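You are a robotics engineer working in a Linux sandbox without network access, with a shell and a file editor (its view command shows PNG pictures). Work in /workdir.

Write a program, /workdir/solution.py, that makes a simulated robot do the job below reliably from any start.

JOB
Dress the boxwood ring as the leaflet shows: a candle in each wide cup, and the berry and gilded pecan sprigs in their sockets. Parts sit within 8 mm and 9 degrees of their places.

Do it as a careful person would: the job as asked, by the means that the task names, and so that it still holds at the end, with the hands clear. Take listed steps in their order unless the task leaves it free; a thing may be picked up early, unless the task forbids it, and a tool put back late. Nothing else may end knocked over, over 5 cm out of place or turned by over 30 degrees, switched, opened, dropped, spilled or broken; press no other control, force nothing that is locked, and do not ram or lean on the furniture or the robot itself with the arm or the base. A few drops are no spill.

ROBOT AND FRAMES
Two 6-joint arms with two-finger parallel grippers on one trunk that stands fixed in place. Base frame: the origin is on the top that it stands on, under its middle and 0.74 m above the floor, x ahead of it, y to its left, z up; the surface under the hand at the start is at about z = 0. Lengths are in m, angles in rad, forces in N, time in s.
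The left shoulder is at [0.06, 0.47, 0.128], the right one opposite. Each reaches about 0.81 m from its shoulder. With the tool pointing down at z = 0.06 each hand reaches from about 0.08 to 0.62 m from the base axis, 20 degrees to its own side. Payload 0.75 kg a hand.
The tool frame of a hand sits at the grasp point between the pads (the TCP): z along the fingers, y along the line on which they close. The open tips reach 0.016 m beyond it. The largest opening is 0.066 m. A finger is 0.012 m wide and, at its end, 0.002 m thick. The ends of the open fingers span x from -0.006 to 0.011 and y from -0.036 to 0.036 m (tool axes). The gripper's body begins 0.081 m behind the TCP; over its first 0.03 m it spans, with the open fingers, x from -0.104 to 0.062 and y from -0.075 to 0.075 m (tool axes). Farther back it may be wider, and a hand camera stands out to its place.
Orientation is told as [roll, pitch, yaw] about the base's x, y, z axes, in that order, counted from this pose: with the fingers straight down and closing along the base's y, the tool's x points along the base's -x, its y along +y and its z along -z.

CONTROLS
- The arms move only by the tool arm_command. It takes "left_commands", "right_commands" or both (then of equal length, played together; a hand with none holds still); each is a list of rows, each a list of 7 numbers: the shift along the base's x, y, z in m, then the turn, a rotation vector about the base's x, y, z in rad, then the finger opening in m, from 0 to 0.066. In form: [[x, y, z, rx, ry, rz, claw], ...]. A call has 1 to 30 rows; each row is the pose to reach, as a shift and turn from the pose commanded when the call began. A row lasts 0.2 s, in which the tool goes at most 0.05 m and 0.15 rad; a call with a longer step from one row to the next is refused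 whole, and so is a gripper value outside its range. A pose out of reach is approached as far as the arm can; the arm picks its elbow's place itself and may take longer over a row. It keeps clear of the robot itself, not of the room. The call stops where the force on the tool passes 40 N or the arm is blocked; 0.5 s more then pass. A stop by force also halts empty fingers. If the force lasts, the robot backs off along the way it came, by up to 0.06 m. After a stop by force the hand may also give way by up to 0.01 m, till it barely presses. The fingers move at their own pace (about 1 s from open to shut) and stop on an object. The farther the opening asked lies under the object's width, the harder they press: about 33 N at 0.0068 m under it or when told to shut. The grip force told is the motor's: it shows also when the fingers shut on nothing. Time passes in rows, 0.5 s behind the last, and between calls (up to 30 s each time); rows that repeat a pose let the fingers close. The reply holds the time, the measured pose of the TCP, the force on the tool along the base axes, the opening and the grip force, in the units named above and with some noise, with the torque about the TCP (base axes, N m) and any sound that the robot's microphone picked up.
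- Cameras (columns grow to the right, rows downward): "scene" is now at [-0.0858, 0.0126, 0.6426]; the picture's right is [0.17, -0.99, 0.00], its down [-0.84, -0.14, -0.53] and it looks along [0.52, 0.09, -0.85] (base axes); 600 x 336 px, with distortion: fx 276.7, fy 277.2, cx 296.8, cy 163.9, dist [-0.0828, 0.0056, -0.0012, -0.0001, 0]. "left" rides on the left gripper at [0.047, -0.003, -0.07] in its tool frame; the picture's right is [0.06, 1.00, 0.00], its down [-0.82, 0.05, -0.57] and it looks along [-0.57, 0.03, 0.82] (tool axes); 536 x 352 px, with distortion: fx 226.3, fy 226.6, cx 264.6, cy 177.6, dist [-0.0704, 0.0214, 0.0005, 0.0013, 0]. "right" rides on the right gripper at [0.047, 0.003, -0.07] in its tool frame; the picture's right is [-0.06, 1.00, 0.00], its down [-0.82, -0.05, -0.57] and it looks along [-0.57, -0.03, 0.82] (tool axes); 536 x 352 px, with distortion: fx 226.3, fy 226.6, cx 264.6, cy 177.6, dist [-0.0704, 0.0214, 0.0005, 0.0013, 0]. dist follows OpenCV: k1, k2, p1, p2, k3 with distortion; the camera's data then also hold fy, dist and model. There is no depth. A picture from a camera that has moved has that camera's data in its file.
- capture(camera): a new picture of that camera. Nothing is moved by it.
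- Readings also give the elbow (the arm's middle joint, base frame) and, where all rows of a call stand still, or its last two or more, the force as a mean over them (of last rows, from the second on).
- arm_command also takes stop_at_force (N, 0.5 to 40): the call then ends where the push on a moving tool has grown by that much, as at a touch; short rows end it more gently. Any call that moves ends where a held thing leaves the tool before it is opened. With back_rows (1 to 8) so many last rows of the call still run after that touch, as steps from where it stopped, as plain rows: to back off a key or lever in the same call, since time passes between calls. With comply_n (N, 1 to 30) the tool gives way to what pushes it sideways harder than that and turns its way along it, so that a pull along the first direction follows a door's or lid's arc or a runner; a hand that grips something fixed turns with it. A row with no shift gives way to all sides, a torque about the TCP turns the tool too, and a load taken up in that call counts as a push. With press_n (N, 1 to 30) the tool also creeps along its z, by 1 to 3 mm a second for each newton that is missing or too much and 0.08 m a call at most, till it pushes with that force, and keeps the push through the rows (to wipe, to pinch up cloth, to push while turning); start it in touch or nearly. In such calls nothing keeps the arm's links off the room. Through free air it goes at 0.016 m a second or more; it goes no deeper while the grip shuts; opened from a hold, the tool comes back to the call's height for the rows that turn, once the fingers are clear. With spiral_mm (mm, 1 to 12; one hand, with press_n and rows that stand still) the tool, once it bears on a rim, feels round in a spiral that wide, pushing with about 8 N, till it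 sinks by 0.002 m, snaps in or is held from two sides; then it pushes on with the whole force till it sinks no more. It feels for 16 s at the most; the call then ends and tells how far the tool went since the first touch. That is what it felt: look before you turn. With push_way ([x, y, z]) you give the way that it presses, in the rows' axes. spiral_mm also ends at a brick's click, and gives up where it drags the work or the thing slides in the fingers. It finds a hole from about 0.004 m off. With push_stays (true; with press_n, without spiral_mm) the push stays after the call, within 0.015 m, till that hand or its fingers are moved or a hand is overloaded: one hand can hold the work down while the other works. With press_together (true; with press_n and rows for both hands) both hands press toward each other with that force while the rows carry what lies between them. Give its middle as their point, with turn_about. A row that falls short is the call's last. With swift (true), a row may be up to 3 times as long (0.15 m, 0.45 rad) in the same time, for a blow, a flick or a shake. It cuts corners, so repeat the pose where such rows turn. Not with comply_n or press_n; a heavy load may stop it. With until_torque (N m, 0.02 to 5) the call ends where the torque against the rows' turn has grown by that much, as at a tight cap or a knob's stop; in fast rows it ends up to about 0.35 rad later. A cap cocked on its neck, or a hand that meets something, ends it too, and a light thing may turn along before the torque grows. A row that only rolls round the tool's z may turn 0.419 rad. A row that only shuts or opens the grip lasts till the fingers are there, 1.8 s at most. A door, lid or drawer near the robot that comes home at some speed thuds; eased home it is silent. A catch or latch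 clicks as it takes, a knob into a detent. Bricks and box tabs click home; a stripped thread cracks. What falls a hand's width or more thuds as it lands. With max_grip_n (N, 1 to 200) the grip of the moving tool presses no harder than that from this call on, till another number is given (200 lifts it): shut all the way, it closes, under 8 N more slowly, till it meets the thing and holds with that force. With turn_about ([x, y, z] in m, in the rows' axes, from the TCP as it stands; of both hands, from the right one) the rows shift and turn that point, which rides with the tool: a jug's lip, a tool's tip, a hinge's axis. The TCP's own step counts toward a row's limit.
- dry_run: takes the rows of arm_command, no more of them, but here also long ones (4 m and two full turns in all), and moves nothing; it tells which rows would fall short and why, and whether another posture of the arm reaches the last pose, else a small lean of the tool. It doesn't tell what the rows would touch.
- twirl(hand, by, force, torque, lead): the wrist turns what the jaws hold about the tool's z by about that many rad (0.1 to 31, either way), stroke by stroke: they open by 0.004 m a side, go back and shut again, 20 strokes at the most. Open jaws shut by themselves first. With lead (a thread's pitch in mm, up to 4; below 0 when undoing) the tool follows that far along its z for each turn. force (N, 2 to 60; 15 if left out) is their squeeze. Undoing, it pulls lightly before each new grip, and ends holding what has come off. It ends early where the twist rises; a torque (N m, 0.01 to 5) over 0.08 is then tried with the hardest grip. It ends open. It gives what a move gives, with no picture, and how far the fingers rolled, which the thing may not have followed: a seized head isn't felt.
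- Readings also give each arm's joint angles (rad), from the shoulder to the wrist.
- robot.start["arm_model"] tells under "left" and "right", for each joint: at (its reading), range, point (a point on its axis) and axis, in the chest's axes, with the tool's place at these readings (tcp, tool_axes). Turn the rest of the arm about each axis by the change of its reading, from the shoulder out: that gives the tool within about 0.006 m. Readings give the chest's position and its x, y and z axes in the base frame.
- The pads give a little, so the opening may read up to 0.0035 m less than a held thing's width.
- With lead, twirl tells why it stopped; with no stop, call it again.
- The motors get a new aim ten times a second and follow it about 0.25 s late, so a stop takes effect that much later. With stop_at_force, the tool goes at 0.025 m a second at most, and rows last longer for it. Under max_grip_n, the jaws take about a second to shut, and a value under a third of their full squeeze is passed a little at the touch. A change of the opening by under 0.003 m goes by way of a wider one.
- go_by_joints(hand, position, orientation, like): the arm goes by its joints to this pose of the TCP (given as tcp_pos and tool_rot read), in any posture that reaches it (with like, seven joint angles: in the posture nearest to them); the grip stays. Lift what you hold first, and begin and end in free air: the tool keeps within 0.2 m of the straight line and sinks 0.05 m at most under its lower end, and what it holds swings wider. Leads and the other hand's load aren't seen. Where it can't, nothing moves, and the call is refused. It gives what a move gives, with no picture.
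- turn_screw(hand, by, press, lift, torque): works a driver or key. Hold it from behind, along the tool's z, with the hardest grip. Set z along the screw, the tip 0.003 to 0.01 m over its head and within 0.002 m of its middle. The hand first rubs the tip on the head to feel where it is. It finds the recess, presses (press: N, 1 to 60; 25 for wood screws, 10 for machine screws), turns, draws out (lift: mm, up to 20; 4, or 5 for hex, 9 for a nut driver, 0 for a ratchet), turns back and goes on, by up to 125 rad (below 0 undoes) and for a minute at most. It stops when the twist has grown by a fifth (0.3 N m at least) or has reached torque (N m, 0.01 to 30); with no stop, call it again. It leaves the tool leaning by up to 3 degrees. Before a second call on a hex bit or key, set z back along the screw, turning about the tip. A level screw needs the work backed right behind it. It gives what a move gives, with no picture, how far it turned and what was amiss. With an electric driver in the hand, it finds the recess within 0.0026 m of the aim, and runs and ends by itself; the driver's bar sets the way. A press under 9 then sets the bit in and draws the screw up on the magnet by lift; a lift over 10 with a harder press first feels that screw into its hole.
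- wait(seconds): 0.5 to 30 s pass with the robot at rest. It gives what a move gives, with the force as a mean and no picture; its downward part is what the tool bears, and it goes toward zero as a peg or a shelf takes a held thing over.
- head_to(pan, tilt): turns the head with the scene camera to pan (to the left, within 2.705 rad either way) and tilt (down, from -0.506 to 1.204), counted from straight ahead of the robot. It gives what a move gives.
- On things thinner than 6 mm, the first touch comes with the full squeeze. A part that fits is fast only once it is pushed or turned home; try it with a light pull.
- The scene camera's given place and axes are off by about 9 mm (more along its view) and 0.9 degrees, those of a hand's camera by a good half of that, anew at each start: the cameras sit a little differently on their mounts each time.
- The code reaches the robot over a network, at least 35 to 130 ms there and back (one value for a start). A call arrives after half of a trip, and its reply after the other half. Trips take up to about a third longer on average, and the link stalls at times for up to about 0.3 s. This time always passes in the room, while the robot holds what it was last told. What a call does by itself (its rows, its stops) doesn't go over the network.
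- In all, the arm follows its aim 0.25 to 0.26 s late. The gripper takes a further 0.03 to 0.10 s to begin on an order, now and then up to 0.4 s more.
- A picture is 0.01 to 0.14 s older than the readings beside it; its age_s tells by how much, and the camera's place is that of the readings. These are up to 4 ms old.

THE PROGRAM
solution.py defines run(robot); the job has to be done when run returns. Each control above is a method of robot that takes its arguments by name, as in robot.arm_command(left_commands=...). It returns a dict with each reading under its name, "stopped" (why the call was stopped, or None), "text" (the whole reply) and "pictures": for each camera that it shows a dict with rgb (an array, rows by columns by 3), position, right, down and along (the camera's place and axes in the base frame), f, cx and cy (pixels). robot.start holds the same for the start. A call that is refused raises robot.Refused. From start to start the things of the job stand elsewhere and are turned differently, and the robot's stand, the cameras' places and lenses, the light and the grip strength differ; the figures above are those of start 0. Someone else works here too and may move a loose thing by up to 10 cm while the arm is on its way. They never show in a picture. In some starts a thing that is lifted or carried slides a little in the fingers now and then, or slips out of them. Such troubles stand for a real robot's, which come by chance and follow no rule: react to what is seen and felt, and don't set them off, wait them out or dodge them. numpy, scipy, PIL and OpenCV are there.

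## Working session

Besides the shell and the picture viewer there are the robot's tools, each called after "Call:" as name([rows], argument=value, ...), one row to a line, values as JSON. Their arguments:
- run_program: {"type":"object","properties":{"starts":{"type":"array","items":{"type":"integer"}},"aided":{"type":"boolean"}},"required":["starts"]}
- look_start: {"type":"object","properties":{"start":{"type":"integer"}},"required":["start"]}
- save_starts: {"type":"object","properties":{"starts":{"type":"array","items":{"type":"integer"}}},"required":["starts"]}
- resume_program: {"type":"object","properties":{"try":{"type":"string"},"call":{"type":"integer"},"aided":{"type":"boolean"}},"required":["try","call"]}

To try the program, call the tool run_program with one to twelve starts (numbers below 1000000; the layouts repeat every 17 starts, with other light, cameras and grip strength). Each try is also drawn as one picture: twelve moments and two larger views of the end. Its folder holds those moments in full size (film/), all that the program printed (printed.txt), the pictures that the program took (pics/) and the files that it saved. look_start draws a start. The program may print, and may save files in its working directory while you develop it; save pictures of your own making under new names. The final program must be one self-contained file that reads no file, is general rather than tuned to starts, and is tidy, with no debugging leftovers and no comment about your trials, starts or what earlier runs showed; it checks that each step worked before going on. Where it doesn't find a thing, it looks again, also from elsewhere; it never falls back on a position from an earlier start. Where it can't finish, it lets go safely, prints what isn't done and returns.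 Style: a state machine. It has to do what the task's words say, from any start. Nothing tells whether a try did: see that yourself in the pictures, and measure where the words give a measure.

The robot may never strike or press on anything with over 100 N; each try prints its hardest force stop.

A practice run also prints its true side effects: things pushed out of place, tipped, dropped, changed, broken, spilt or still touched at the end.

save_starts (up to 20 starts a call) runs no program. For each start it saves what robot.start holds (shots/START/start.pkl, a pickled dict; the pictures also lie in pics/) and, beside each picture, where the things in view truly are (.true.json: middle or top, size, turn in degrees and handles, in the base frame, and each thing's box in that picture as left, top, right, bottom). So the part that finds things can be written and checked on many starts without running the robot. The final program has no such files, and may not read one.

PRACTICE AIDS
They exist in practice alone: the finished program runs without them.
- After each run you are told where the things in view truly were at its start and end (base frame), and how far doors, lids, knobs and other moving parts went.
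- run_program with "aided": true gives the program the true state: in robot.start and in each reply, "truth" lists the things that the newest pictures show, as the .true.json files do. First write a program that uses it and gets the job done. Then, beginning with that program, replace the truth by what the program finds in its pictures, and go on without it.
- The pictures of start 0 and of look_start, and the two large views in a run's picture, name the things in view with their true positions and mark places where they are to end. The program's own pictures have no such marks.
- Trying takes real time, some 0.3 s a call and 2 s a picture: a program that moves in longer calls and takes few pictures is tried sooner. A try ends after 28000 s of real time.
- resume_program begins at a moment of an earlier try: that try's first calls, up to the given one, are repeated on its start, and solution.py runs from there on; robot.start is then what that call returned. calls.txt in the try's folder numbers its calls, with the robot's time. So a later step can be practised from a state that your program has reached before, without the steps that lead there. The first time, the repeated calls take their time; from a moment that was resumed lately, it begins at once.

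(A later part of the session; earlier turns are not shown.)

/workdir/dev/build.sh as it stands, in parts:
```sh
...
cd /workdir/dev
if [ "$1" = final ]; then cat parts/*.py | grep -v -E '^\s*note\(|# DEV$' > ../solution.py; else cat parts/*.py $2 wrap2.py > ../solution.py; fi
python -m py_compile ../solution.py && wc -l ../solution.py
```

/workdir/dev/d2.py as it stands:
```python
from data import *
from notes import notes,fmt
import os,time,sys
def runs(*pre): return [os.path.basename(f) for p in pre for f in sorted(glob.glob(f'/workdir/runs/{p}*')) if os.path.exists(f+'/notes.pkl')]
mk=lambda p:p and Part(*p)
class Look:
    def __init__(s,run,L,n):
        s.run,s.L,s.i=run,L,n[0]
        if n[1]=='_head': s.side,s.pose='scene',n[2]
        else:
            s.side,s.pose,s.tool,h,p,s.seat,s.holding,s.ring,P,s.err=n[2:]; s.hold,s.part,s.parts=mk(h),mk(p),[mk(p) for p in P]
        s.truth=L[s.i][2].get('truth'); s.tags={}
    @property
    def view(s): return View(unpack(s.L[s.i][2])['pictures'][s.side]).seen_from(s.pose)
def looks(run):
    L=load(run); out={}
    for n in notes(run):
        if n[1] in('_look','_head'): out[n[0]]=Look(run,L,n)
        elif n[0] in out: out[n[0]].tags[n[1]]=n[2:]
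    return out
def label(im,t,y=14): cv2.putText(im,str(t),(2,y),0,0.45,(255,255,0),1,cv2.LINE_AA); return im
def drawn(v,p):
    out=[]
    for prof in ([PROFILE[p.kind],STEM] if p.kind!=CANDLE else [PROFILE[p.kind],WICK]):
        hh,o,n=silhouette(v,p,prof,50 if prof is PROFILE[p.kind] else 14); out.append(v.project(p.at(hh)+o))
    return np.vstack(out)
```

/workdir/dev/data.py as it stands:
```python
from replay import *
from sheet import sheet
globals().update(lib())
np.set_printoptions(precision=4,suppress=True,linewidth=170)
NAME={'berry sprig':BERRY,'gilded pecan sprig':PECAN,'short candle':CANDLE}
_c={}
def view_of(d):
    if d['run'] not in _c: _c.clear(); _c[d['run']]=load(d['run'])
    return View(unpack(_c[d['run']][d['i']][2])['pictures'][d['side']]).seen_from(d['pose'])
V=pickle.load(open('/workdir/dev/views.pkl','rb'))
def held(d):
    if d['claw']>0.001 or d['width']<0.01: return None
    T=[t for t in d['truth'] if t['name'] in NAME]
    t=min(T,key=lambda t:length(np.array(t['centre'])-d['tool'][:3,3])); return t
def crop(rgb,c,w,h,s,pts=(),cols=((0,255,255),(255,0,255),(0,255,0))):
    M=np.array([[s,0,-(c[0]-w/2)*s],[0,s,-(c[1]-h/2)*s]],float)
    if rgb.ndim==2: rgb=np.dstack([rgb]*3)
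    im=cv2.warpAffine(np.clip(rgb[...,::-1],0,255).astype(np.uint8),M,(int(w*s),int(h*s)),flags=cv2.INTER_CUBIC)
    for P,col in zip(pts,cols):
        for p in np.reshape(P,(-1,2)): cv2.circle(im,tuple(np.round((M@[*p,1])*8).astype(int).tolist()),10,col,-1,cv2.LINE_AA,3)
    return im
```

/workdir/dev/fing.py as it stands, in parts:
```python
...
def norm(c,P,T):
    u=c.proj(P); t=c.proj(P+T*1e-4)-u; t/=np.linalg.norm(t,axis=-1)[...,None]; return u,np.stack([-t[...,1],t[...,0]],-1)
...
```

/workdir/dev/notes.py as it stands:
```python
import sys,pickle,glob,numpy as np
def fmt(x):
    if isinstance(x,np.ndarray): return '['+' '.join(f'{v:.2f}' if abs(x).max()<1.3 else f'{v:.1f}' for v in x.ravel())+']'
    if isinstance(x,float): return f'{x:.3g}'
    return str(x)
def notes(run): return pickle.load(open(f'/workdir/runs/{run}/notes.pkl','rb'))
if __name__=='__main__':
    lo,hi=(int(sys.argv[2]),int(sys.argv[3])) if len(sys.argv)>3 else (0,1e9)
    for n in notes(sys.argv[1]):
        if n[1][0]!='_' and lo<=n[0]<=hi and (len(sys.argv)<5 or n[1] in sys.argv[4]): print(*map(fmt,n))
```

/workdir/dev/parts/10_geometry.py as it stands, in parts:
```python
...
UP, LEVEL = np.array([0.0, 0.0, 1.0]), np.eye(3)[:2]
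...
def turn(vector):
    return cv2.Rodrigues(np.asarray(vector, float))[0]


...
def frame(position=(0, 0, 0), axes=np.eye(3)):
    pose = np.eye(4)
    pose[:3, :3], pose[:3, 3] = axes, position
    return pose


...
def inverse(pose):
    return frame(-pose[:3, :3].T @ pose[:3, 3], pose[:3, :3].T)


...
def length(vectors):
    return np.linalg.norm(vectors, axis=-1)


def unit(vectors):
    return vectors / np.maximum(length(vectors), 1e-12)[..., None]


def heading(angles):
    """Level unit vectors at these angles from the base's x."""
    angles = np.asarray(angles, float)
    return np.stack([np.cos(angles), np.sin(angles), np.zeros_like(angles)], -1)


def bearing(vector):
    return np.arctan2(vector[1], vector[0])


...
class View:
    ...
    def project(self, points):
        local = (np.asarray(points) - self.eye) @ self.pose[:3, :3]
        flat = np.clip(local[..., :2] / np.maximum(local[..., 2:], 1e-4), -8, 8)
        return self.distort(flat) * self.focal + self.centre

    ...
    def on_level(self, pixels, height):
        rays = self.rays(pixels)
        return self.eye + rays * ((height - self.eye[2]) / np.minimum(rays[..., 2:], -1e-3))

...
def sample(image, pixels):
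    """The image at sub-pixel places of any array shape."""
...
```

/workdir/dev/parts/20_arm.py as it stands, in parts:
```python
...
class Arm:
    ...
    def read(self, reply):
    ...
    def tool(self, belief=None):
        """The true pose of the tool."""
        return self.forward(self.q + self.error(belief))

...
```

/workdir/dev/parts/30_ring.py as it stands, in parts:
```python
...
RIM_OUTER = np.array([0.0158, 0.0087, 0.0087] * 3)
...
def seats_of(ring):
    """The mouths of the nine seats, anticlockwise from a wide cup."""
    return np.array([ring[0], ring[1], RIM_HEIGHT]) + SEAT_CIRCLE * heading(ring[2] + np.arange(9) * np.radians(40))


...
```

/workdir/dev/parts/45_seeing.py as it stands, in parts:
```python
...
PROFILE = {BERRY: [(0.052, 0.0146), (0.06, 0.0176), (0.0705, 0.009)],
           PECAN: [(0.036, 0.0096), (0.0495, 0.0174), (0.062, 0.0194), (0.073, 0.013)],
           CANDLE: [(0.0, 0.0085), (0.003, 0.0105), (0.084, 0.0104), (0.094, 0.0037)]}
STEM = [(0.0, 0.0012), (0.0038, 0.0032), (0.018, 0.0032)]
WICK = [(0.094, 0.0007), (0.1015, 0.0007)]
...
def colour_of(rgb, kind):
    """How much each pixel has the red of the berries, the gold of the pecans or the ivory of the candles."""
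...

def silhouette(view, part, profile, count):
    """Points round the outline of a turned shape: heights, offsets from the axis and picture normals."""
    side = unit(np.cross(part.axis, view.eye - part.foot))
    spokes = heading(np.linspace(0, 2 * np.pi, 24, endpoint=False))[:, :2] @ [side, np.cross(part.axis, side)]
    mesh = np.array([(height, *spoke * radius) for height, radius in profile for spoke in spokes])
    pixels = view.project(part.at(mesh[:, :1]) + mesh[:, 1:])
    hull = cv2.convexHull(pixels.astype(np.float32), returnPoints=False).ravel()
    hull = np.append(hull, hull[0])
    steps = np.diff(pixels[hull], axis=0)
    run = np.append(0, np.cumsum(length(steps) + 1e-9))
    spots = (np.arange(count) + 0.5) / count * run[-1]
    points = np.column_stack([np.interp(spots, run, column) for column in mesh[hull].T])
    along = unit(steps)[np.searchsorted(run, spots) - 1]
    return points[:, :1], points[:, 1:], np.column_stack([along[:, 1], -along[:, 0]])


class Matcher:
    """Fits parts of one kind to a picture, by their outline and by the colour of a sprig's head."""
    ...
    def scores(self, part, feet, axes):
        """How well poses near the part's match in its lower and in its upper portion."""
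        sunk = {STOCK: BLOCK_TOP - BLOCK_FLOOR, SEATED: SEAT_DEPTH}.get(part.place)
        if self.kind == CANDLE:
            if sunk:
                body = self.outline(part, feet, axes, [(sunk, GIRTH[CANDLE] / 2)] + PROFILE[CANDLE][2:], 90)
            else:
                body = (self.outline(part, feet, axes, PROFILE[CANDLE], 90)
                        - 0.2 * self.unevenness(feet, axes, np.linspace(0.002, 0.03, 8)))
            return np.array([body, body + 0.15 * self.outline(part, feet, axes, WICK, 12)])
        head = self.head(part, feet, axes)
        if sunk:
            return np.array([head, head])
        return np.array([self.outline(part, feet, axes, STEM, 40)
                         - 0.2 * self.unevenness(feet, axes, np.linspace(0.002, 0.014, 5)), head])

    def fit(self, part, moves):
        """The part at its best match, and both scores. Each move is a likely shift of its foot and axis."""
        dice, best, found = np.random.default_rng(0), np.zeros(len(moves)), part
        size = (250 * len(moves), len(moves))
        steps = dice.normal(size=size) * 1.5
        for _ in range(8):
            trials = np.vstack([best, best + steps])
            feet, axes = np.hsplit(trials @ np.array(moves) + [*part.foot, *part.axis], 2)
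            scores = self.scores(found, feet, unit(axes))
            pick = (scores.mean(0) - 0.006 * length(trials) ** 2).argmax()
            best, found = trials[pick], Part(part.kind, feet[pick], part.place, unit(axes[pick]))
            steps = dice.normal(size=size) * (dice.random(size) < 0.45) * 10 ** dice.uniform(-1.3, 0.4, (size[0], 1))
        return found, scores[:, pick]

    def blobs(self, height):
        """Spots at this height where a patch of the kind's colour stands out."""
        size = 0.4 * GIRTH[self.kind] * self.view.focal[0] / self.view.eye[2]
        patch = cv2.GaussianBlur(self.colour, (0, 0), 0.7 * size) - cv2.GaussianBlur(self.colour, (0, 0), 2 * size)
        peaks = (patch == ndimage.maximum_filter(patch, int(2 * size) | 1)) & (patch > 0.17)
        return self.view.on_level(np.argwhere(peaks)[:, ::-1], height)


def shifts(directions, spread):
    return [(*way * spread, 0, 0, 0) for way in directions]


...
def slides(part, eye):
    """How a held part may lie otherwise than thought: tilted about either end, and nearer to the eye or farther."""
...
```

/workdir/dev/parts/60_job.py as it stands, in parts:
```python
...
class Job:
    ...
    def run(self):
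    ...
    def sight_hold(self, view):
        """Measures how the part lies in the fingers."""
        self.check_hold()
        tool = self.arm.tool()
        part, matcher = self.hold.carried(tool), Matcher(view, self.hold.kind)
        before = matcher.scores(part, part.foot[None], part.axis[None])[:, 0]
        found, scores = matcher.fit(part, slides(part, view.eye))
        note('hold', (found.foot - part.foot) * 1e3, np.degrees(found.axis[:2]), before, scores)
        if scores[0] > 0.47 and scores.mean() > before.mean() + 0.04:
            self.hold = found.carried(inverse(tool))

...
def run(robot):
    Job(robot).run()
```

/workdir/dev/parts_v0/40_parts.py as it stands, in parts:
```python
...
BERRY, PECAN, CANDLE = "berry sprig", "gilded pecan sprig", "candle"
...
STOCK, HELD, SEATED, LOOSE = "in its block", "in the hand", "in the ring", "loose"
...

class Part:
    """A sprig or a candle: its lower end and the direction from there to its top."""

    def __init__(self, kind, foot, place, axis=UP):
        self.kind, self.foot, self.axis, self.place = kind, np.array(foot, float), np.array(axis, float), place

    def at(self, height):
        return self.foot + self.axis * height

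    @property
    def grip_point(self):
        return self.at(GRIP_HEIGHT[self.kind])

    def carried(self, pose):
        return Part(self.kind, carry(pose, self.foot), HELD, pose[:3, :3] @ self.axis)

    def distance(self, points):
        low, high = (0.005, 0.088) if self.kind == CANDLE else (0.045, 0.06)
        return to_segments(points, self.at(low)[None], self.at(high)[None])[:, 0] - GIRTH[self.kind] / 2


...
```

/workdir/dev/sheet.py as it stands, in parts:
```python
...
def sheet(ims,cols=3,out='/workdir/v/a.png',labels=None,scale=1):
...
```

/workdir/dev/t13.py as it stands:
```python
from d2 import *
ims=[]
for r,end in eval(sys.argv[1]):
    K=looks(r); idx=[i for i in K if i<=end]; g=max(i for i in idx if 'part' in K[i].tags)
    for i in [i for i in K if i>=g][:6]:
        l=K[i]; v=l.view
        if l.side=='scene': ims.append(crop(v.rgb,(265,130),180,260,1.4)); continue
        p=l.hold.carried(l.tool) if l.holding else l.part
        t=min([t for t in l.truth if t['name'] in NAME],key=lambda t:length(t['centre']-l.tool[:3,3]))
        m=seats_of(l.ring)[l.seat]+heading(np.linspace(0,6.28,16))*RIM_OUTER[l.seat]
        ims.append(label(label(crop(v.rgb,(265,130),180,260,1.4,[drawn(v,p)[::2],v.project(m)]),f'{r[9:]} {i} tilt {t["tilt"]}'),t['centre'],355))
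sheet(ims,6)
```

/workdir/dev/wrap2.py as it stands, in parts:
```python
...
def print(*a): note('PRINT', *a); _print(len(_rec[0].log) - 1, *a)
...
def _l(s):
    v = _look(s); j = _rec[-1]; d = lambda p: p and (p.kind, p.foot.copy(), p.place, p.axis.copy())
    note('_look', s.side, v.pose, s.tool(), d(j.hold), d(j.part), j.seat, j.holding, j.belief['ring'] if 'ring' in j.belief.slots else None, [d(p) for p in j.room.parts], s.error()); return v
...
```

View /workdir/v/a.png

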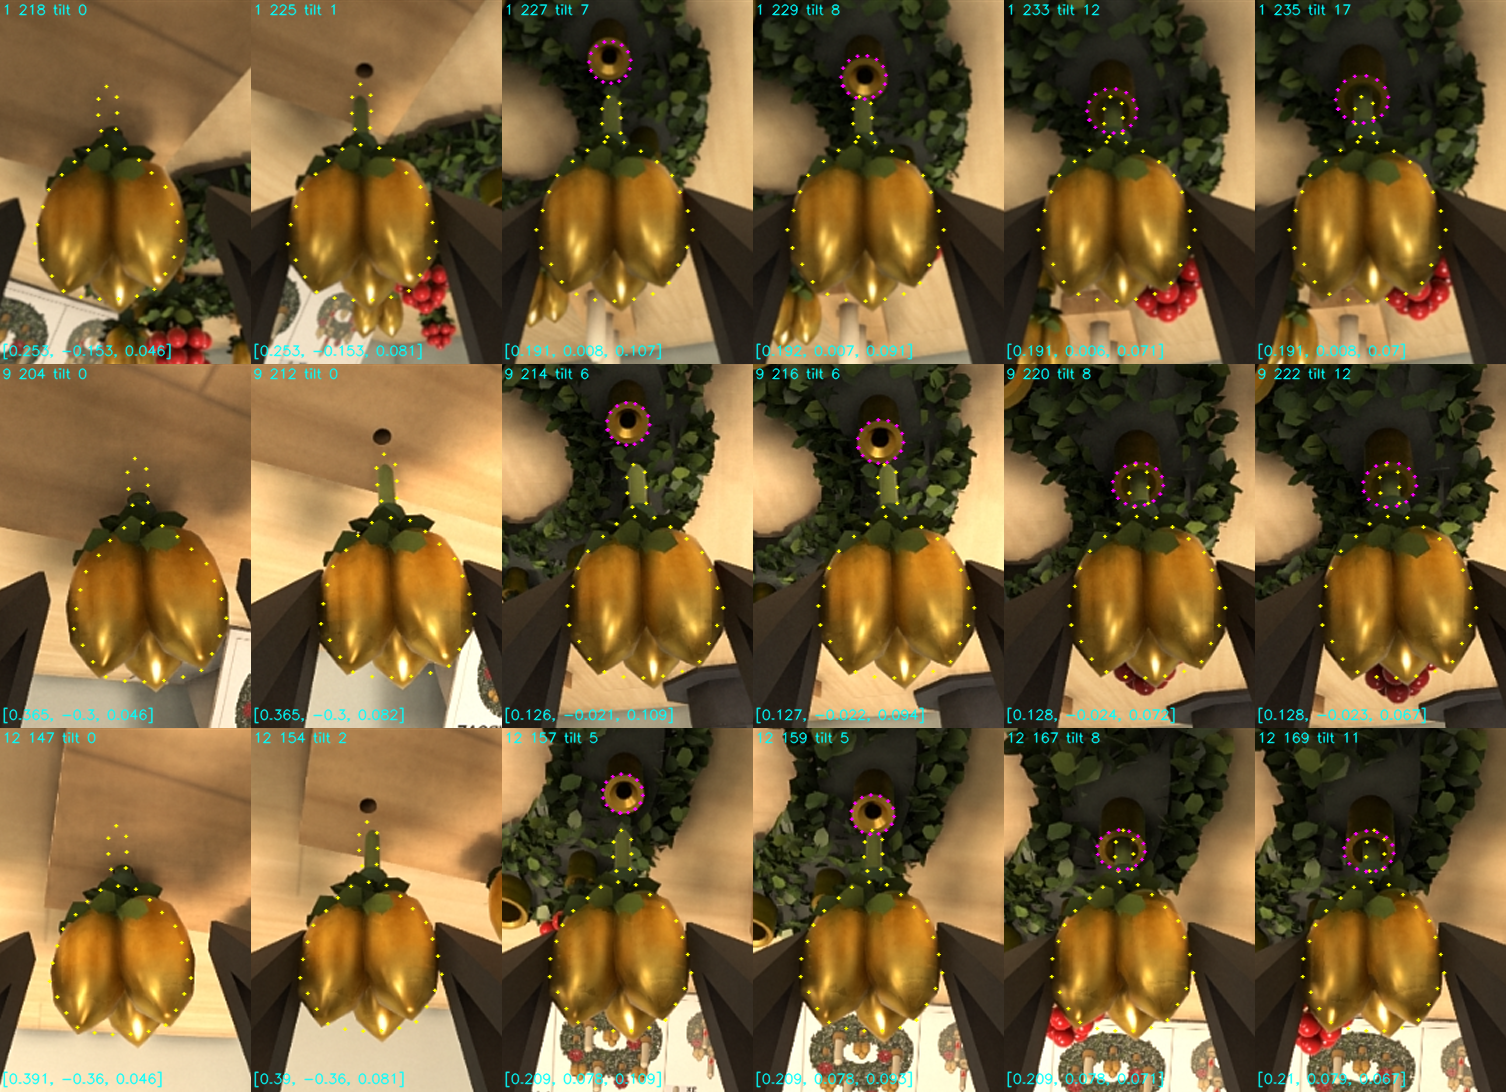

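```bash
cd /workdir/dev; cat > t14.py <<'EOF'
from d2 import *
from scipy.optimize import minimize
D={PECAN:[],BERRY:[]}
for k,d in enumerate(V):
    if d['run'][:3]!='011' or not d['good']: continue
    T=[t for t in d['truth'] if NAME.get(t['name']) in D and t['tilt']==0 and abs(t['foot_top_z'][0]-0.008)<0.001 and length(t['centre']-d['pose'][:3,3])<0.19]
    if not T or d['claw']<0.001: continue
    v=view_of(d)
    for t in T:
        foot=np.array([*t['centre'][:2],0.008]); px=v.project(foot+UP*0.055)
        if abs(px[0]-265)<25 and 50<px[1]<200: D[NAME[t['name']]].append((v,colour_of(v.rgb,NAME[t['name']]),foot,np.radians(t['yaw'])))
pickle.dump([(k,[(v.__dict__,c,f,y) for v,c,f,y in x]) for k,x in D.items()],open('heads.pkl','wb'))
print({k:len(v) for k,v in D.items()})
sp=heading(np.linspace(0,2*np.pi,16,endpoint=False))
def outline(v,foot,spin,prof,n=40):
    mesh=np.vstack([foot+UP*h+heading(spin+k*2.0944)*d+sp*r for h,r,d in prof for k in range(3)])
    px=v.project(mesh); H=px[cv2.convexHull(px.astype(np.float32),returnPoints=False).ravel()]; H=np.vstack([H,H[:1]]); run=np.r_[0,np.cumsum(length(np.diff(H,axis=0)))]
    s=(np.arange(n)+.5)/n*run[-1]; return np.column_stack([np.interp(s,run,c) for c in H.T])
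def score(x,prof,off):
    v,c,f,y=x; p=outline(v,f,y+off,prof); m=p.mean(0); sh=np.array(list(itertools.product((-3,-1.5,0,1.5,3),repeat=2)))[:,None]
    return max(sum(w*sample(c,m+sh+(p-m)*s).mean(1) for s,w in((0.9,.5),(0.96,.5),(1.04,-.5),(1.1,-.5))))
P=np.array([(0.036,0.003,0.008),(0.044,0.009,0.009),(0.054,0.011,0.01),(0.064,0.009,0.01),(0.075,0.002,0.01)])
X=D[PECAN]
offs=np.radians(np.arange(0,120,10)); sc=[np.mean([score(x,P,o) for x in X]) for o in offs]; print(np.round(sc,2)); off=offs[np.argmax(sc)]; best=max(sc)
for step in(0.002,0.001,0.001,0.0005):
    for i in np.ndindex(P.shape):
        for s in(step,-step):
            Q=P.copy(); Q[i]+=s; c=np.mean([score(x,Q,off) for x in X])
            if c>best and Q.min()>0: P,best=Q,c; break
    print(best)
print(P,off, np.mean([score(x,[(h,r,0) for h,r in PROFILE[PECAN]],off) for x in X]))
sheet([crop(v.rgb,v.project(f+UP*.055),130,130,1.5,[outline(v,f,y+off,P)]) for v,c,f,y in X[::2][:24]],8)
EOF
python t14.py
```

```text
{'gilded pecan sprig': 18, 'berry sprig': 18}
[0.46 0.42 0.37 0.3  0.28 0.27 0.27 0.28 0.3  0.34 0.38 0.45]
0.57392436
0.58787704
0.59552926
0.6103518
[[0.0375 0.0025 0.011 ]
 [0.0445 0.009  0.0095]
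 [0.0565 0.011  0.01  ]
 [0.0645 0.0105 0.0105]
 [0.0755 0.005  0.011 ]] 0.0 0.37934777
```

View /workdir/v/a.png

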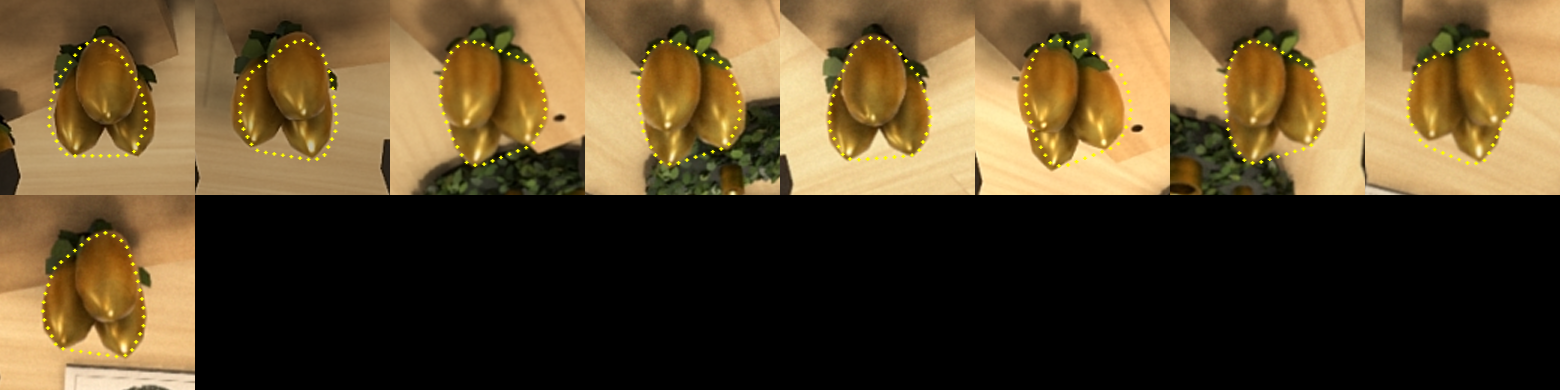

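```bash
cd /workdir/dev; cat > ed.py <<'EOF'
def sub(f,a,b):
    f=f if '.py' in f else __import__('glob').glob(f'/workdir/dev/parts/{f}*')[0]
    s=open(f).read(); assert s.count(a)==1,(f,a,s.count(a)); open(f,'w').write(s.replace(a,b))
def cut(f,a,b,new):
    f=f if '.py' in f else __import__('glob').glob(f'/workdir/dev/parts/{f}*')[0]
    s=open(f).read(); i=s.index(a); j=s.index(b,i) if b else len(s); open(f,'w').write(s[:i]+new+s[j:])
EOF
python - <<'EOF'
from ed import *
cut('40','class Part','    def at(','''class Part:
    """A sprig or a candle: its lower end, the direction from there to its top, and that to one of its nuts."""

    def __init__(self, kind, foot, place, axis=UP, spoke=(0.3, 0.1, 1.0)):
        self.kind, self.foot, self.axis, self.place = kind, np.array(foot, float), np.array(axis, float), place
        self.spoke = unit(np.cross(np.cross(axis, spoke), axis))

    def posed(self, foot, axis, spin=0.0):
        return Part(self.kind, foot, self.place, axis, turn(self.axis * spin) @ self.spoke)

''')
sub('40','HELD, pose[:3, :3] @ self.axis)','HELD, pose[:3, :3] @ self.axis, pose[:3, :3] @ self.spoke)')
sub('45','''           PECAN: [(0.036, 0.0096), (0.0495, 0.0174), (0.062, 0.0194), (0.073, 0.013)],
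''','''           PECAN: [(0.0375, 0.003), (0.0445, 0.0085), (0.0565, 0.011), (0.0645, 0.0105), (0.0755, 0.005)],
''')
sub('45','STEM = [','NUT_CIRCLE = 0.0102\nSTEM = [')
sub('45','''    pixels = view.project(part.at(mesh[:, :1]) + mesh[:, 1:])
''','''    if profile is PROFILE[PECAN]:
        mesh = np.vstack([mesh + [0, *turn(part.axis * nut * 2 * np.pi / 3) @ part.spoke * NUT_CIRCLE]
                          for nut in range(3)])
    pixels = view.project(part.at(mesh[:, :1]) + mesh[:, 1:])
''')
cut('45','    def fit(','    def blobs','''    def fit(self, part, moves):
        """The part at its best match, and both scores. Each move is a likely shift of its foot and axis."""
        def rate(shape, trials):
            feet, axes = np.hsplit(trials @ np.array(moves) + [*part.foot, *part.axis], 2)
            return self.scores(shape, feet, unit(axes)).mean(0) - 0.006 * length(trials) ** 2

        dice, best, found = np.random.default_rng(0), np.zeros(len(moves)), part
        size = (250 * len(moves), len(moves))
        steps = dice.normal(size=size) * 1.5
        for _ in range(8):
            trials = np.vstack([best, best + steps])
            trials = trials[np.argsort(rate(found, trials))[-60:]]
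            spins = np.radians([0, 4, -4, 15, -15, 30, -30, 45, -45, 60] if self.kind == PECAN else [0])
            merits = np.array([rate(found.posed(found.foot, found.axis, spin), trials) for spin in spins])
            spin, pick = np.unravel_index(merits.argmax(), merits.shape)
            best = trials[pick]
            shift, tilt = np.split(best @ np.array(moves), 2)
            found = found.posed(part.foot + shift, unit(part.axis + tilt), spins[spin])
        return found, self.match(found)

    def match(self, part):
        return self.scores(part, part.foot[None], part.axis[None])[:, 0]

''')
sub('60','matcher.scores(part, part.foot[None], part.axis[None])[:, 0]','matcher.match(part)')
sub('wrap2.py','p.axis.copy())','p.axis.copy(), p.spoke.copy())')
EOF
cat > t15.py <<'EOF'
from d2 import *
import collections
E=collections.defaultdict(list)
for r in runs(*sys.argv[1:]):
    K=list(looks(r).values())
    for a,l in zip(K,K[1:]):
        if 'part' in a.tags and 'hold' in l.tags and a.part.kind!=CANDLE:
            t=min([t for t in l.truth if t['name'] in NAME],key=lambda t:length(t['centre']-l.tool[:3,3])); kind=a.part.kind
            p,s=Matcher(a.view,kind).fit(Part(kind,[*a.part.foot[:2],0.008],STOCK),shifts(LEVEL,0.003)+shifts([UP],0.001))
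            h=p.carried(inverse(a.tool)); h=h.carried(frame([0,-h.grip_point[1],0])).carried(l.tool); v=l.view
            f,sc=Matcher(v,kind).fit(h,slides(h,v.eye)); fw=unit((h.foot-v.eye)*[1,1,0]); F=np.array([fw,np.cross(UP,fw),UP])
            E[kind].append([*F@(f.foot-h.foot)*1e3,(f.foot[2]-t['centre'][2]+0.038)*1e3,(p.foot[2]-0.008)*1e3,*np.degrees(F@f.axis)[:2],t['tilt'],*sc,s[0],(np.degrees(bearing(f.spoke))-t['yaw']+60)%120-60])
np.set_printoptions(precision=2)
print('dfoot(3) zerr zstock tilt(2) true sc sc s spin')
for k,e in E.items(): print(k,len(e)); print(np.array([np.mean(e,0),np.std(e,0),np.min(e,0),np.max(e,0)]))
EOF
time python t15.py 016
```

```text
dfoot(3) zerr zstock tilt(2) true sc sc s spin
berry sprig 36
[[ -0.58  -0.27  -0.14  -0.52  -0.48  -0.79   0.01   0.78   0.54   0.75   0.82 -19.52]
 [  1.93   0.84   1.41   2.07   0.85   1.29   1.32   0.75   0.06   0.05   0.03  14.32]
 [ -5.87  -2.15  -3.29  -3.45  -2.1   -2.99  -2.66   0.     0.46   0.65   0.73 -42.92]
 [  4.68   2.21   2.61   4.82   1.77   2.19   3.29   3.     0.67   0.84   0.86   4.76]]
gilded pecan sprig 34
[[  2.17  -0.29  -0.74  -1.28   0.    -1.15   0.29   1.29   0.57   0.81   0.85   0.94]
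 [  2.86   1.63   1.77   2.11   0.97   3.37   2.26   0.86   0.06   0.04   0.04  14.16]
 [ -4.04  -2.84  -3.96  -5.67  -2.5   -9.72  -4.9    0.     0.46   0.7    0.76 -42.87]
 [  8.08   3.85   4.03   3.28   2.37   4.45   3.75   4.     0.7    0.86   0.92  47.03]]
real	0m22.084s
user	0m21.942s
sys	0m0.304s
```

```bash
cd /workdir/dev; python - <<'EOF'
from ed import *
sub('45','''spins[spin])
''','''spins[spin])
            steps = dice.normal(size=size) * (dice.random(size) < 0.45) * 10 ** dice.uniform(-1.3, 0.4, (size[0], 1))
''')
sub('t15.py',"np.set_print","""            if kind==PECAN: ims.append((abs(F[0]@f.axis),label(crop(v.rgb,v.project(h.at(0.04)),130,170,1.9,[drawn(v,f)]),f"{np.degrees(F@f.axis)[:2].round()} {t['tilt']} {E[kind][-1][-1]:.0f}")))
sheet([i for _,i in sorted(ims,key=lambda x:-x[0])[:12]],6)
np.set_print""")
sub('t15.py','E=coll','ims=[]; E=coll')
EOF
time python t15.py 016
```

```text
dfoot(3) zerr zstock tilt(2) true sc sc s spin
berry sprig 36
[[  0.32  -0.39  -1.31  -1.57  -0.37   1.22   0.6    0.78   0.63   0.82   0.83 -19.5 ]
 [  1.58   0.84   0.93   1.72   0.75   0.99   0.96   0.75   0.04   0.03   0.03  14.3 ]
 [ -3.33  -2.49  -3.59  -5.59  -1.85  -0.57  -1.83   0.     0.55   0.73   0.73 -42.84]
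 [  3.53   1.85   1.24   2.5    1.49   4.05   3.15   3.     0.72   0.86   0.87   4.76]]
gilded pecan sprig 34
[[  2.77  -0.31  -1.36  -1.94  -0.03  -0.59   0.51   1.29   0.63   0.85   0.86   4.06]
 [  2.88   1.61   1.03   1.93   0.82   2.74   2.06   0.86   0.05   0.03   0.04  11.9 ]
 [ -3.08  -2.9   -3.46  -6.6   -1.63 -10.22  -4.2    0.     0.55   0.77   0.76 -15.54]
 [  7.56   3.74   0.62   1.17   1.83   3.43   3.35   4.     0.78   0.89   0.91  47.14]]
real	0m21.161s
user	0m21.065s
sys	0m0.272s
```

View /workdir/v/a.png

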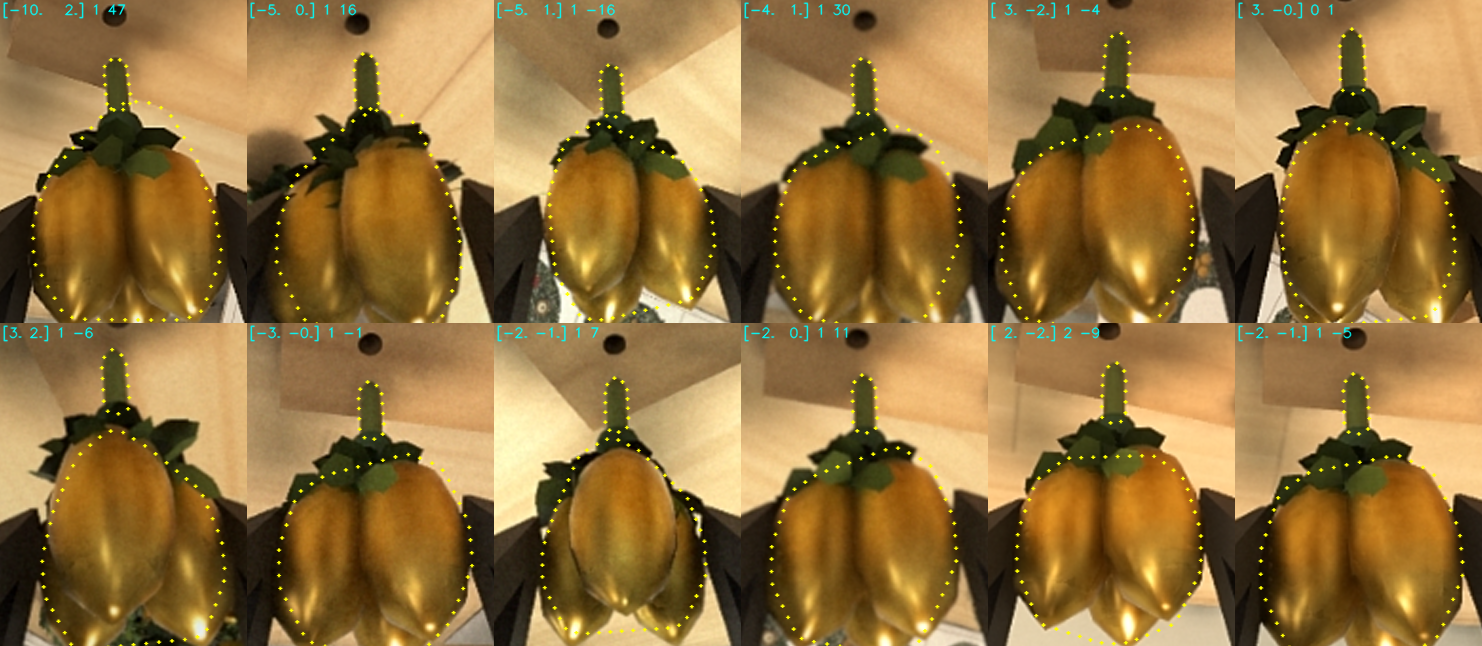

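```bash
cd /workdir/dev; cat > t16.py <<'EOF'
from d2 import *
X=[]
for r in runs('016','015'):
    K=list(looks(r).values())
    for a,l in zip(K,K[1:]):
        if 'part' in a.tags and 'hold' in l.tags and a.part.kind==PECAN:
            t=min([t for t in l.truth if t['name'] in NAME],key=lambda t:length(t['centre']-l.tool[:3,3]))
            if t['tilt']>1: continue
            v=l.view; M=Matcher(v,PECAN); h=l.hold.carried(l.tool); f,_=M.fit(h,slides(h,v.eye))
            foot=v.on_level(v.project(f.foot),t['centre'][2]-0.038); X.append((M,foot,np.radians(t['yaw'])))
print(len(X))
def lobes(foot,y,d,splay): return [Part(PECAN,foot+heading(y+k*2.0944)*(d-splay*0.055),HELD,unit(UP+heading(y+k*2.0944)*splay)) for k in range(3)]
def score(x,p):
    M,foot,y=x; prof=[tuple(a) for a in p[2:].reshape(-1,2)]; s=0
    sh=np.array([(foot-M.view.eye)*a+[b,c,0] for a in(-0.02,-0.01,0,0.01,0.02) for b in(-7e-4,0,7e-4) for c in(-7e-4,0,7e-4)])
    for L in lobes(foot,y,p[0],p[1]*30): s=s+M.outline(L,L.foot+sh,np.tile(L.axis,(len(sh),1)),prof,40)/3
    return s.max()
P=np.array([0.0102,0.0,0.034,0.003,0.038,0.0065,0.0445,0.0095,0.0565,0.011,0.066,0.009,0.072,0.006,0.077,0.001]); best=np.mean([score(x,P) for x in X]); print(best)
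for step in(0.001,0.001,0.0005,0.0005,0.0003):
    for i in range(len(P)):
        for s in(step,-step):
            Q=P.copy(); Q[i]+=s; c=np.mean([score(x,Q) for x in X])
            if c>best and Q[2:].min()>0: P,best=Q,c; break
    print(best)
print(P)
prof=[tuple(a) for a in P[2:].reshape(-1,2)]; ims=[]
for M,f,y in X[::2][:12]:
    v=M.view; pts=[]
    for L in lobes(f,y,P[0],P[1]*30): hh,o,n=silhouette(v,L,prof,40); pts.append(v.project(L.at(hh)+o))
    ims.append(crop(v.rgb,v.project(f+UP*.045),130,170,1.9,pts))
sheet(ims,6)
EOF
time python t16.py
```

```text
29
0.2350033345932311
0.2825226728317238
0.32250134493127713
0.3369471183728425
0.3461018185801229
0.3525716959465864
[0.0112 0.003  0.0352 0.001  0.0402 0.0055 0.0463 0.0085 0.058  0.01   0.0665 0.009  0.0712 0.007  0.077  0.001 ]
real	0m19.652s
user	0m19.495s
sys	0m0.316s
```

View /workdir/v/a.png

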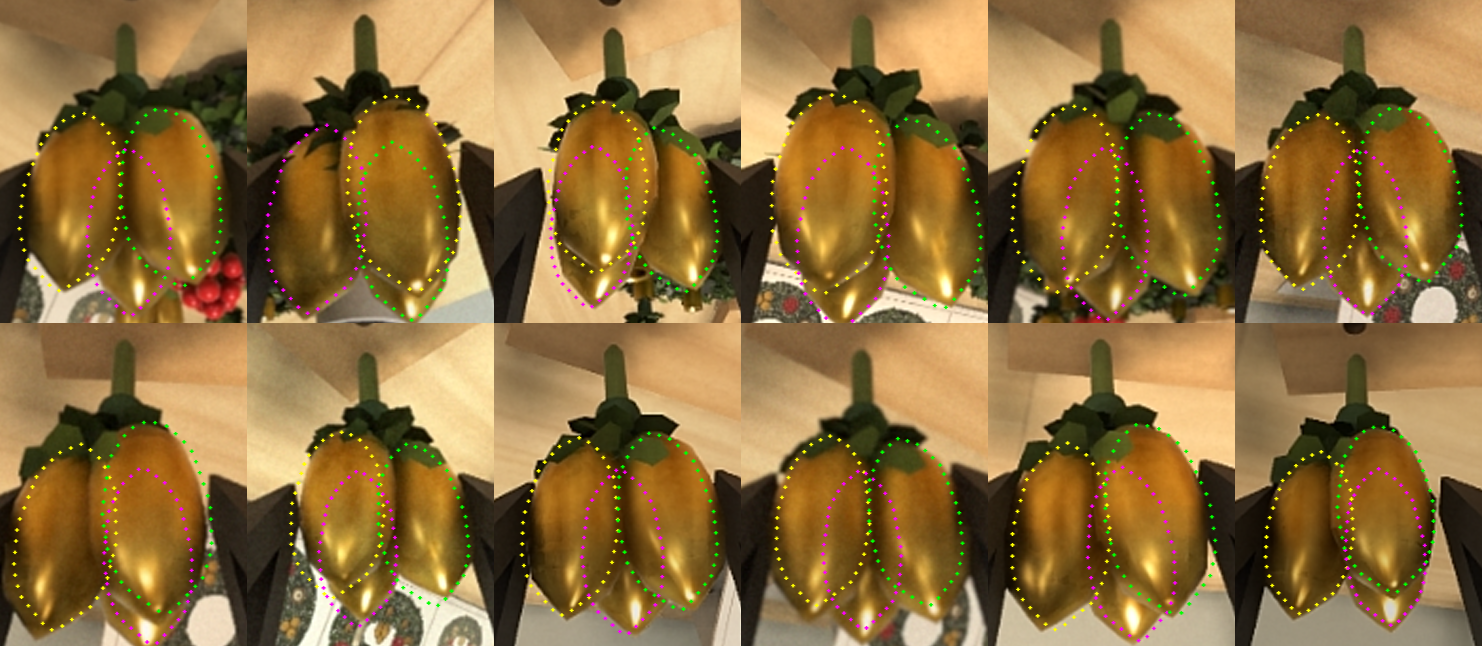

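```bash
cd /workdir/dev; python - <<'EOF'
from ed import *
sub('45','''[(0.0375, 0.003), (0.0445, 0.0085), (0.0565, 0.011), (0.0645, 0.0105), (0.0755, 0.005)],''','''[(0.036, 0.002), (0.04, 0.0055), (0.046, 0.0085), (0.058, 0.01), (0.0665, 0.009), (0.071, 0.007),
                   (0.077, 0.001)],''')
sub('45','NUT_CIRCLE = 0.0102\n','NUT_OFFSET, NUT_SPLAY = 0.0063, 0.09\n')
sub('45','def silhouette(view, part, profile, count):','def silhouette(view, part, profile, count, nuts=range(3)):')
sub('45','''        mesh = np.vstack([mesh + [0, *turn(part.axis * nut * 2 * np.pi / 3) @ part.spoke * NUT_CIRCLE]
                          for nut in range(3)])
''','''        ways = [(0, *turn(part.axis * nut * 2 * np.pi / 3) @ part.spoke) for nut in nuts]
        mesh = np.vstack([mesh + (NUT_OFFSET + NUT_SPLAY * mesh[:, :1]) * way for way in ways])
''')
sub('45','''profile, count):
        heights, offsets, normals = silhouette(self.view, part, profile, count)''','''profile, count, nuts=range(3)):
        heights, offsets, normals = silhouette(self.view, part, profile, count, nuts)''')
sub('45','''        head = self.head(part, feet, axes)
''','''        head = self.head(part, feet, axes)
        if self.kind == PECAN and length(part.foot - self.view.eye) < 0.3:
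            head = 0.7 * head + 0.3 * sum(self.outline(part, feet, axes, PROFILE[PECAN], 30, [nut]) for nut in range(3))
''')
EOF
time python t15.py 016
```

```text
dfoot(3) zerr zstock tilt(2) true sc sc s spin
berry sprig 36
[[  0.32  -0.39  -1.31  -1.57  -0.37   1.22   0.6    0.78   0.63   0.82   0.83 -19.5 ]
 [  1.58   0.84   0.93   1.72   0.75   0.99   0.96   0.75   0.04   0.03   0.03  14.3 ]
 [ -3.33  -2.49  -3.59  -5.59  -1.85  -0.57  -1.83   0.     0.55   0.73   0.73 -42.84]
 [  3.53   1.85   1.24   2.5    1.49   4.05   3.15   3.     0.72   0.86   0.87   4.76]]
gilded pecan sprig 34
[[  2.36  -0.29  -0.79  -1.52  -0.19  -0.79   0.26   1.29   0.62   0.88   0.92   3.89]
 [  2.65   1.52   0.82   2.04   1.23   2.49   1.77   0.86   0.09   0.06   0.08  14.91]
 [ -2.27  -2.74  -2.47  -6.6   -2.72 -11.88  -3.88   0.     0.19   0.79   0.72 -30.97]
 [  9.51   3.65   0.9    1.74   3.22   2.7    2.97   4.     0.75   1.01   1.04  59.43]]
real	0m41.149s
user	0m40.959s
sys	0m0.298s
```

```bash
cd /workdir/dev; python - <<'EOF'
from ed import *
cut('45','    def fit(','    def match','''    def refine(self, part, moves):
        """A random search that narrows in on the best match."""
        dice, best, found = np.random.default_rng(0), np.zeros(len(moves)), part
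        size = (200 * len(moves), len(moves))
        steps = dice.normal(size=size) * 1.5
        for _ in range(8):
            trials = np.vstack([best, best + steps])
            feet, axes = np.hsplit(trials @ np.array(moves) + [*part.foot, *part.axis], 2)
            merits = self.scores(found, feet, unit(axes)).mean(0) - 0.006 * length(trials) ** 2
            pick = merits.argmax()
            best = trials[pick]
            found = max((found.posed(feet[pick], unit(axes[pick]), spin) for spin in (0, -0.06, 0.06)),
                        key=lambda each: self.match(each).mean())
            steps = dice.normal(size=size) * (dice.random(size) < 0.45) * 10 ** dice.uniform(-1.3, 0.4, (size[0], 1))
        return merits[pick], found

    def fit(self, part, moves):
        """The part at its best match, and both scores. Each move is a likely shift of its foot and axis."""
        spins = np.radians(range(0, 120, 20 if self.kind == PECAN else 120))
        fits = [self.refine(part.posed(part.foot, part.axis, spin), moves) for spin in spins]
        found = max(fits, key=lambda fit: fit[0])[1]
        return found, self.match(found)

''')
EOF
time python t15.py 016
```

```text
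dfoot(3) zerr zstock tilt(2) true sc sc s spin
berry sprig 36
[[  0.36  -0.38  -1.26  -1.49  -0.34   0.98   0.58   0.78   0.63   0.82   0.83 -19.5 ]
 [  1.56   0.83   0.9    1.71   0.74   0.9    0.9    0.75   0.04   0.03   0.03  14.29]
 [ -3.    -2.48  -3.58  -5.58  -1.92  -0.48  -1.65   0.     0.55   0.75   0.73 -42.82]
 [  3.62   1.74   1.02   2.6    1.5    3.32   2.43   3.     0.72   0.86   0.86   4.71]]
gilded pecan sprig 34
[[ 1.87 -0.33 -0.66 -1.49 -0.29 -0.66  0.46  1.29  0.63  0.9   0.93  2.68]
 [ 2.53  1.54  0.98  1.81  1.1   1.43  1.81  0.86  0.05  0.06  0.07  5.34]
 [-1.93 -2.85 -3.2  -5.49 -2.69 -4.05 -4.2   0.    0.52  0.8   0.81 -7.4 ]
 [ 7.2   3.73  1.31  1.88  3.23  2.03  3.64  4.    0.78  1.03  1.04 19.64]]
real	1m47.819s
user	1m45.511s
sys	0m0.373s
```

```bash
cd /workdir/dev; python notes.py 016_start10 480 520; python notes.py 016_start6 385 410 plan,hold,mouth; python t13.py "[('016_start10',518),('016_start6',408)]"; python - <<'EOF'
from d2 import *
ims=[]
for r,I in(('016_start10',[513,516,518]),('016_start6',[408]),('016_start1',[313]),('016_start3',[400]),('016_start9',[317]),('016_start12',[355])):
    K=looks(r)
    for i in I:
        l=K[max(k for k in K if k<=i)]; v=l.view; p=l.hold.carried(l.tool) if l.holding else l.part
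        t=min([t for t in l.truth if t['name'] in NAME],key=lambda t:length(t['centre']-l.tool[:3,3]))
        m=seats_of(l.ring)[l.seat]+heading(np.linspace(0,6.28,16))*RIM_OUTER[l.seat]
        ims.append(label(crop(v.rgb,(265,110),180,260,1.05,[drawn(v,p)[::2],v.project(m)]),f'{r[9:]} {l.i} tilt {t["tilt"]}'))
sheet(ims,8)
EOF
```

```text
491 plan 3 32.8 0.64 88 [-158.8 -36.3]
493 part [-0.01 -0.20 -0.70] [0.62 0.69] [132.5 367.2 7.9]
495 part [-0.68 0.08 -0.57] [0.63 0.69] [131.8 367.2 7.3]
502 part [-3.6 -0.9 -0.3] [0.66 0.76] [128.2 366.3 7.0]
511 hold [2.3 -0.3 0.0] [-1.8 0.8] [0.52 0.58] [0.67 0.77]
515 hold [-2.0 1.6 0.9] [-1.03 1.08] [0.36 0.44] [0.58 0.62]
515 mouth [23.3 24.7 0.0] 0.07078486
518 hold [0.31 -0.18 -0.49] [-0.59 0.41] [0.55 0.63] [0.60 0.67]
518 mouth [-0.80 -0.10 0.00] 0.13207278
518 PRINT line_up: the seat is not where it was
393 plan 3 34.6 0.64 88 [-148.6 -45.0]
403 hold [0.7 -0.2 3.1] [0.35 0.10] [0.45 0.48] [0.61 0.67]
406 hold [-1.9 2.0 0.9] [0.04 -0.37] [0.36 0.43] [0.44 0.52]
406 mouth [15.6 9.3 0.0] 0.06389291
408 hold [-2.5 2.6 1.0] [1.6 -1.6] [0.41 0.47] [0.48 0.58]
408 mouth [0.6 -4.3 0.0] 0.0654861
```

View /workdir/v/a.png

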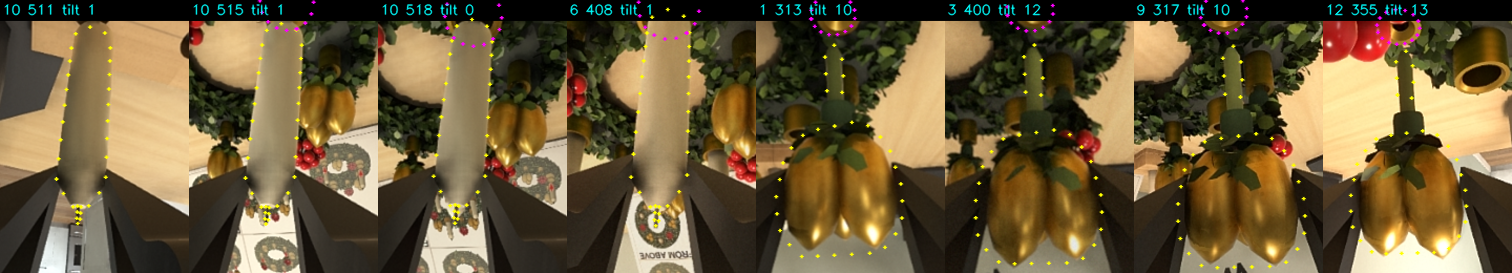

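```bash
cd /workdir/dev; python notes.py 016_start2 215 240 plan,part,hold; cat > ../solution.py <<'EOF'
import numpy as np
from scipy.spatial.transform import Rotation
def run(robot):
    tcp=np.array(robot.start['left_tcp_pos']); z=Rotation.from_euler('xyz',robot.start['left_tool_rot']).apply([0,0,-1]); fw=z*[1,1,0]/np.hypot(*z[:2])
    def mv(d,c,**k): return robot.arm_command(left_commands=[[*(np.array(d)*s).tolist(),0,0,0,c] for s in(.25,.5,.75,1)],**k)
    def T():
        t=min([t for t in robot.capture(camera='left')['truth'] if 'short' in t['name']],key=lambda t:np.linalg.norm(t['centre']-tcp)); return np.array([np.dot(t['centre'],fw)*1e3,t['centre'][2]*1e3,t['tilt']])
    for nm,off in(('normal',np.zeros(3)),('high',np.array([0,0,0.016])),('short',-fw*0.005)):
        mv(off,0.035)
        for f in(8,15,200):
            r=mv([0,0,0],0,max_grip_n=f); mv([0,0,0.009],0); a=T(); robot.wait(seconds=30); b=T()
            print(nm,f,r['left_width'],r['left_gripper_force'],(b-a).round(1)); mv([0,0,-0.009],0); mv([0,0,0],0.035)
        mv(-off,0.035)
EOF
```

```text
221 plan 0 52.4 0.52 70 [-76.1 -45.1]
223 part [1.9 1.9 1.3] [0.65 0.74] [252.6 370.1 9.3]
223 plan 0 52.4 0.52 70 [-75.5 -45.1]
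225 part [-0.00 0.33 0.05] [0.67 0.73] [252.6 370.4 9.3]
227 part [0.11 -0.54 -0.66] [0.68 0.78] [252.7 369.9 8.7]
229 part [0.09 -0.51 -1.01] [0.66 0.71] [252.8 369.3 7.6]
233 hold [0.45 0.14 0.66] [-0.16 0.07] [0.53 0.55] [0.56 0.64]
235 hold [0.03 0.10 -0.17] [0.03 0.08] [0.65 0.72] [0.67 0.74]
237 hold [-0.13 0.23 -0.30] [0.49 -0.39] [0.70 0.76] [0.74 0.81]
```

Call:
resume_program(try="016_start2", call=229, aided=true)

```text
start 2: the program ran to its end; ended at 605 s after 69 calls; force stops 0; side effects: none; picture: runs/017_start2/film.png
truly, at the start (base frame, m): boxwood ring middle [0.306, 0.026, 0.023], turned -95.0 degrees; berry sprig middle [0.209, -0.183, 0.046], turned -106.0 degrees; berry sprig middle [0.189, -0.254, 0.046], turned -106.0 degrees; berry sprig middle [0.168, -0.325, 0.046], turned -106.0 degrees; gilded pecan sprig middle [0.28, -0.203, 0.046], turned -106.0 degrees; gilded pecan sprig middle [0.26, -0.274, 0.046], turned -106.0 degrees; gilded pecan sprig middle [0.239, -0.346, 0.046], turned -106.0 degrees; short candle middle [0.251, 0.366, 0.055], turned -86.0 degrees; short candle middle [0.255, 0.298, 0.055], turned -86.0 degrees; short candle middle [0.26, 0.23, 0.055], turned -86.0 degrees; candle ring leaflet middle [0.589, -0.024, 0.133], turned -88.0 degrees; sprig block middle [0.224, -0.264, 0.013], turned -106.0 degrees; candle block middle [0.255, 0.298, 0.013], turned -86.0 degrees
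truly, at the end (base frame, m): boxwood ring middle [0.306, 0.026, 0.023], turned -95.0 degrees; berry sprig middle [0.376, 0.076, 0.064], turned -92.0 degrees; berry sprig middle [0.229, 0.061, 0.064], turned -76.0 degrees; berry sprig middle [0.313, -0.06, 0.064], turned -36.0 degrees; gilded pecan sprig middle [0.227, 0.005, 0.064], turned -86.0 degrees; gilded pecan sprig middle [0.369, -0.032, 0.064], turned -111.0 degrees; gilded pecan sprig middle [0.327, 0.107, 0.064], turned -148.0 degrees; short candle middle [0.247, 0.367, 0.055], turned -88.0 degrees; short candle middle [0.253, 0.3, 0.055], turned -85.0 degrees; short candle middle [0.259, 0.232, 0.055], turned -84.0 degrees; candle block middle [0.253, 0.3, 0.013], turned -85.0 degrees; sprig block middle [0.223, -0.266, 0.013], turned -106.0 degrees; cracker bridge middle [0.145, -0.69, 0.012], turned -84.0 degrees
normal 8 0.02 8.6 [0.5 3.  0. ]
normal 15 0.02 12.8 [0.5 2.  0. ]
normal 200 0.0195 32.8 [0.7 3.  0. ]
high 8 0.0198 8.8 [ 0.5  3.  -1. ]
high 15 0.019 15.6 [1.4 2.  0. ]
high 200 0.0185 33.3 [ 1.4  3.  -1. ]
short 8 0.02 8.3 [0.2 3.  0. ]
short 15 0.0198 16.3 [ 1.4  2.  -1. ]
short 200 0.0195 33.0 [0.2 3.  0. ]
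```

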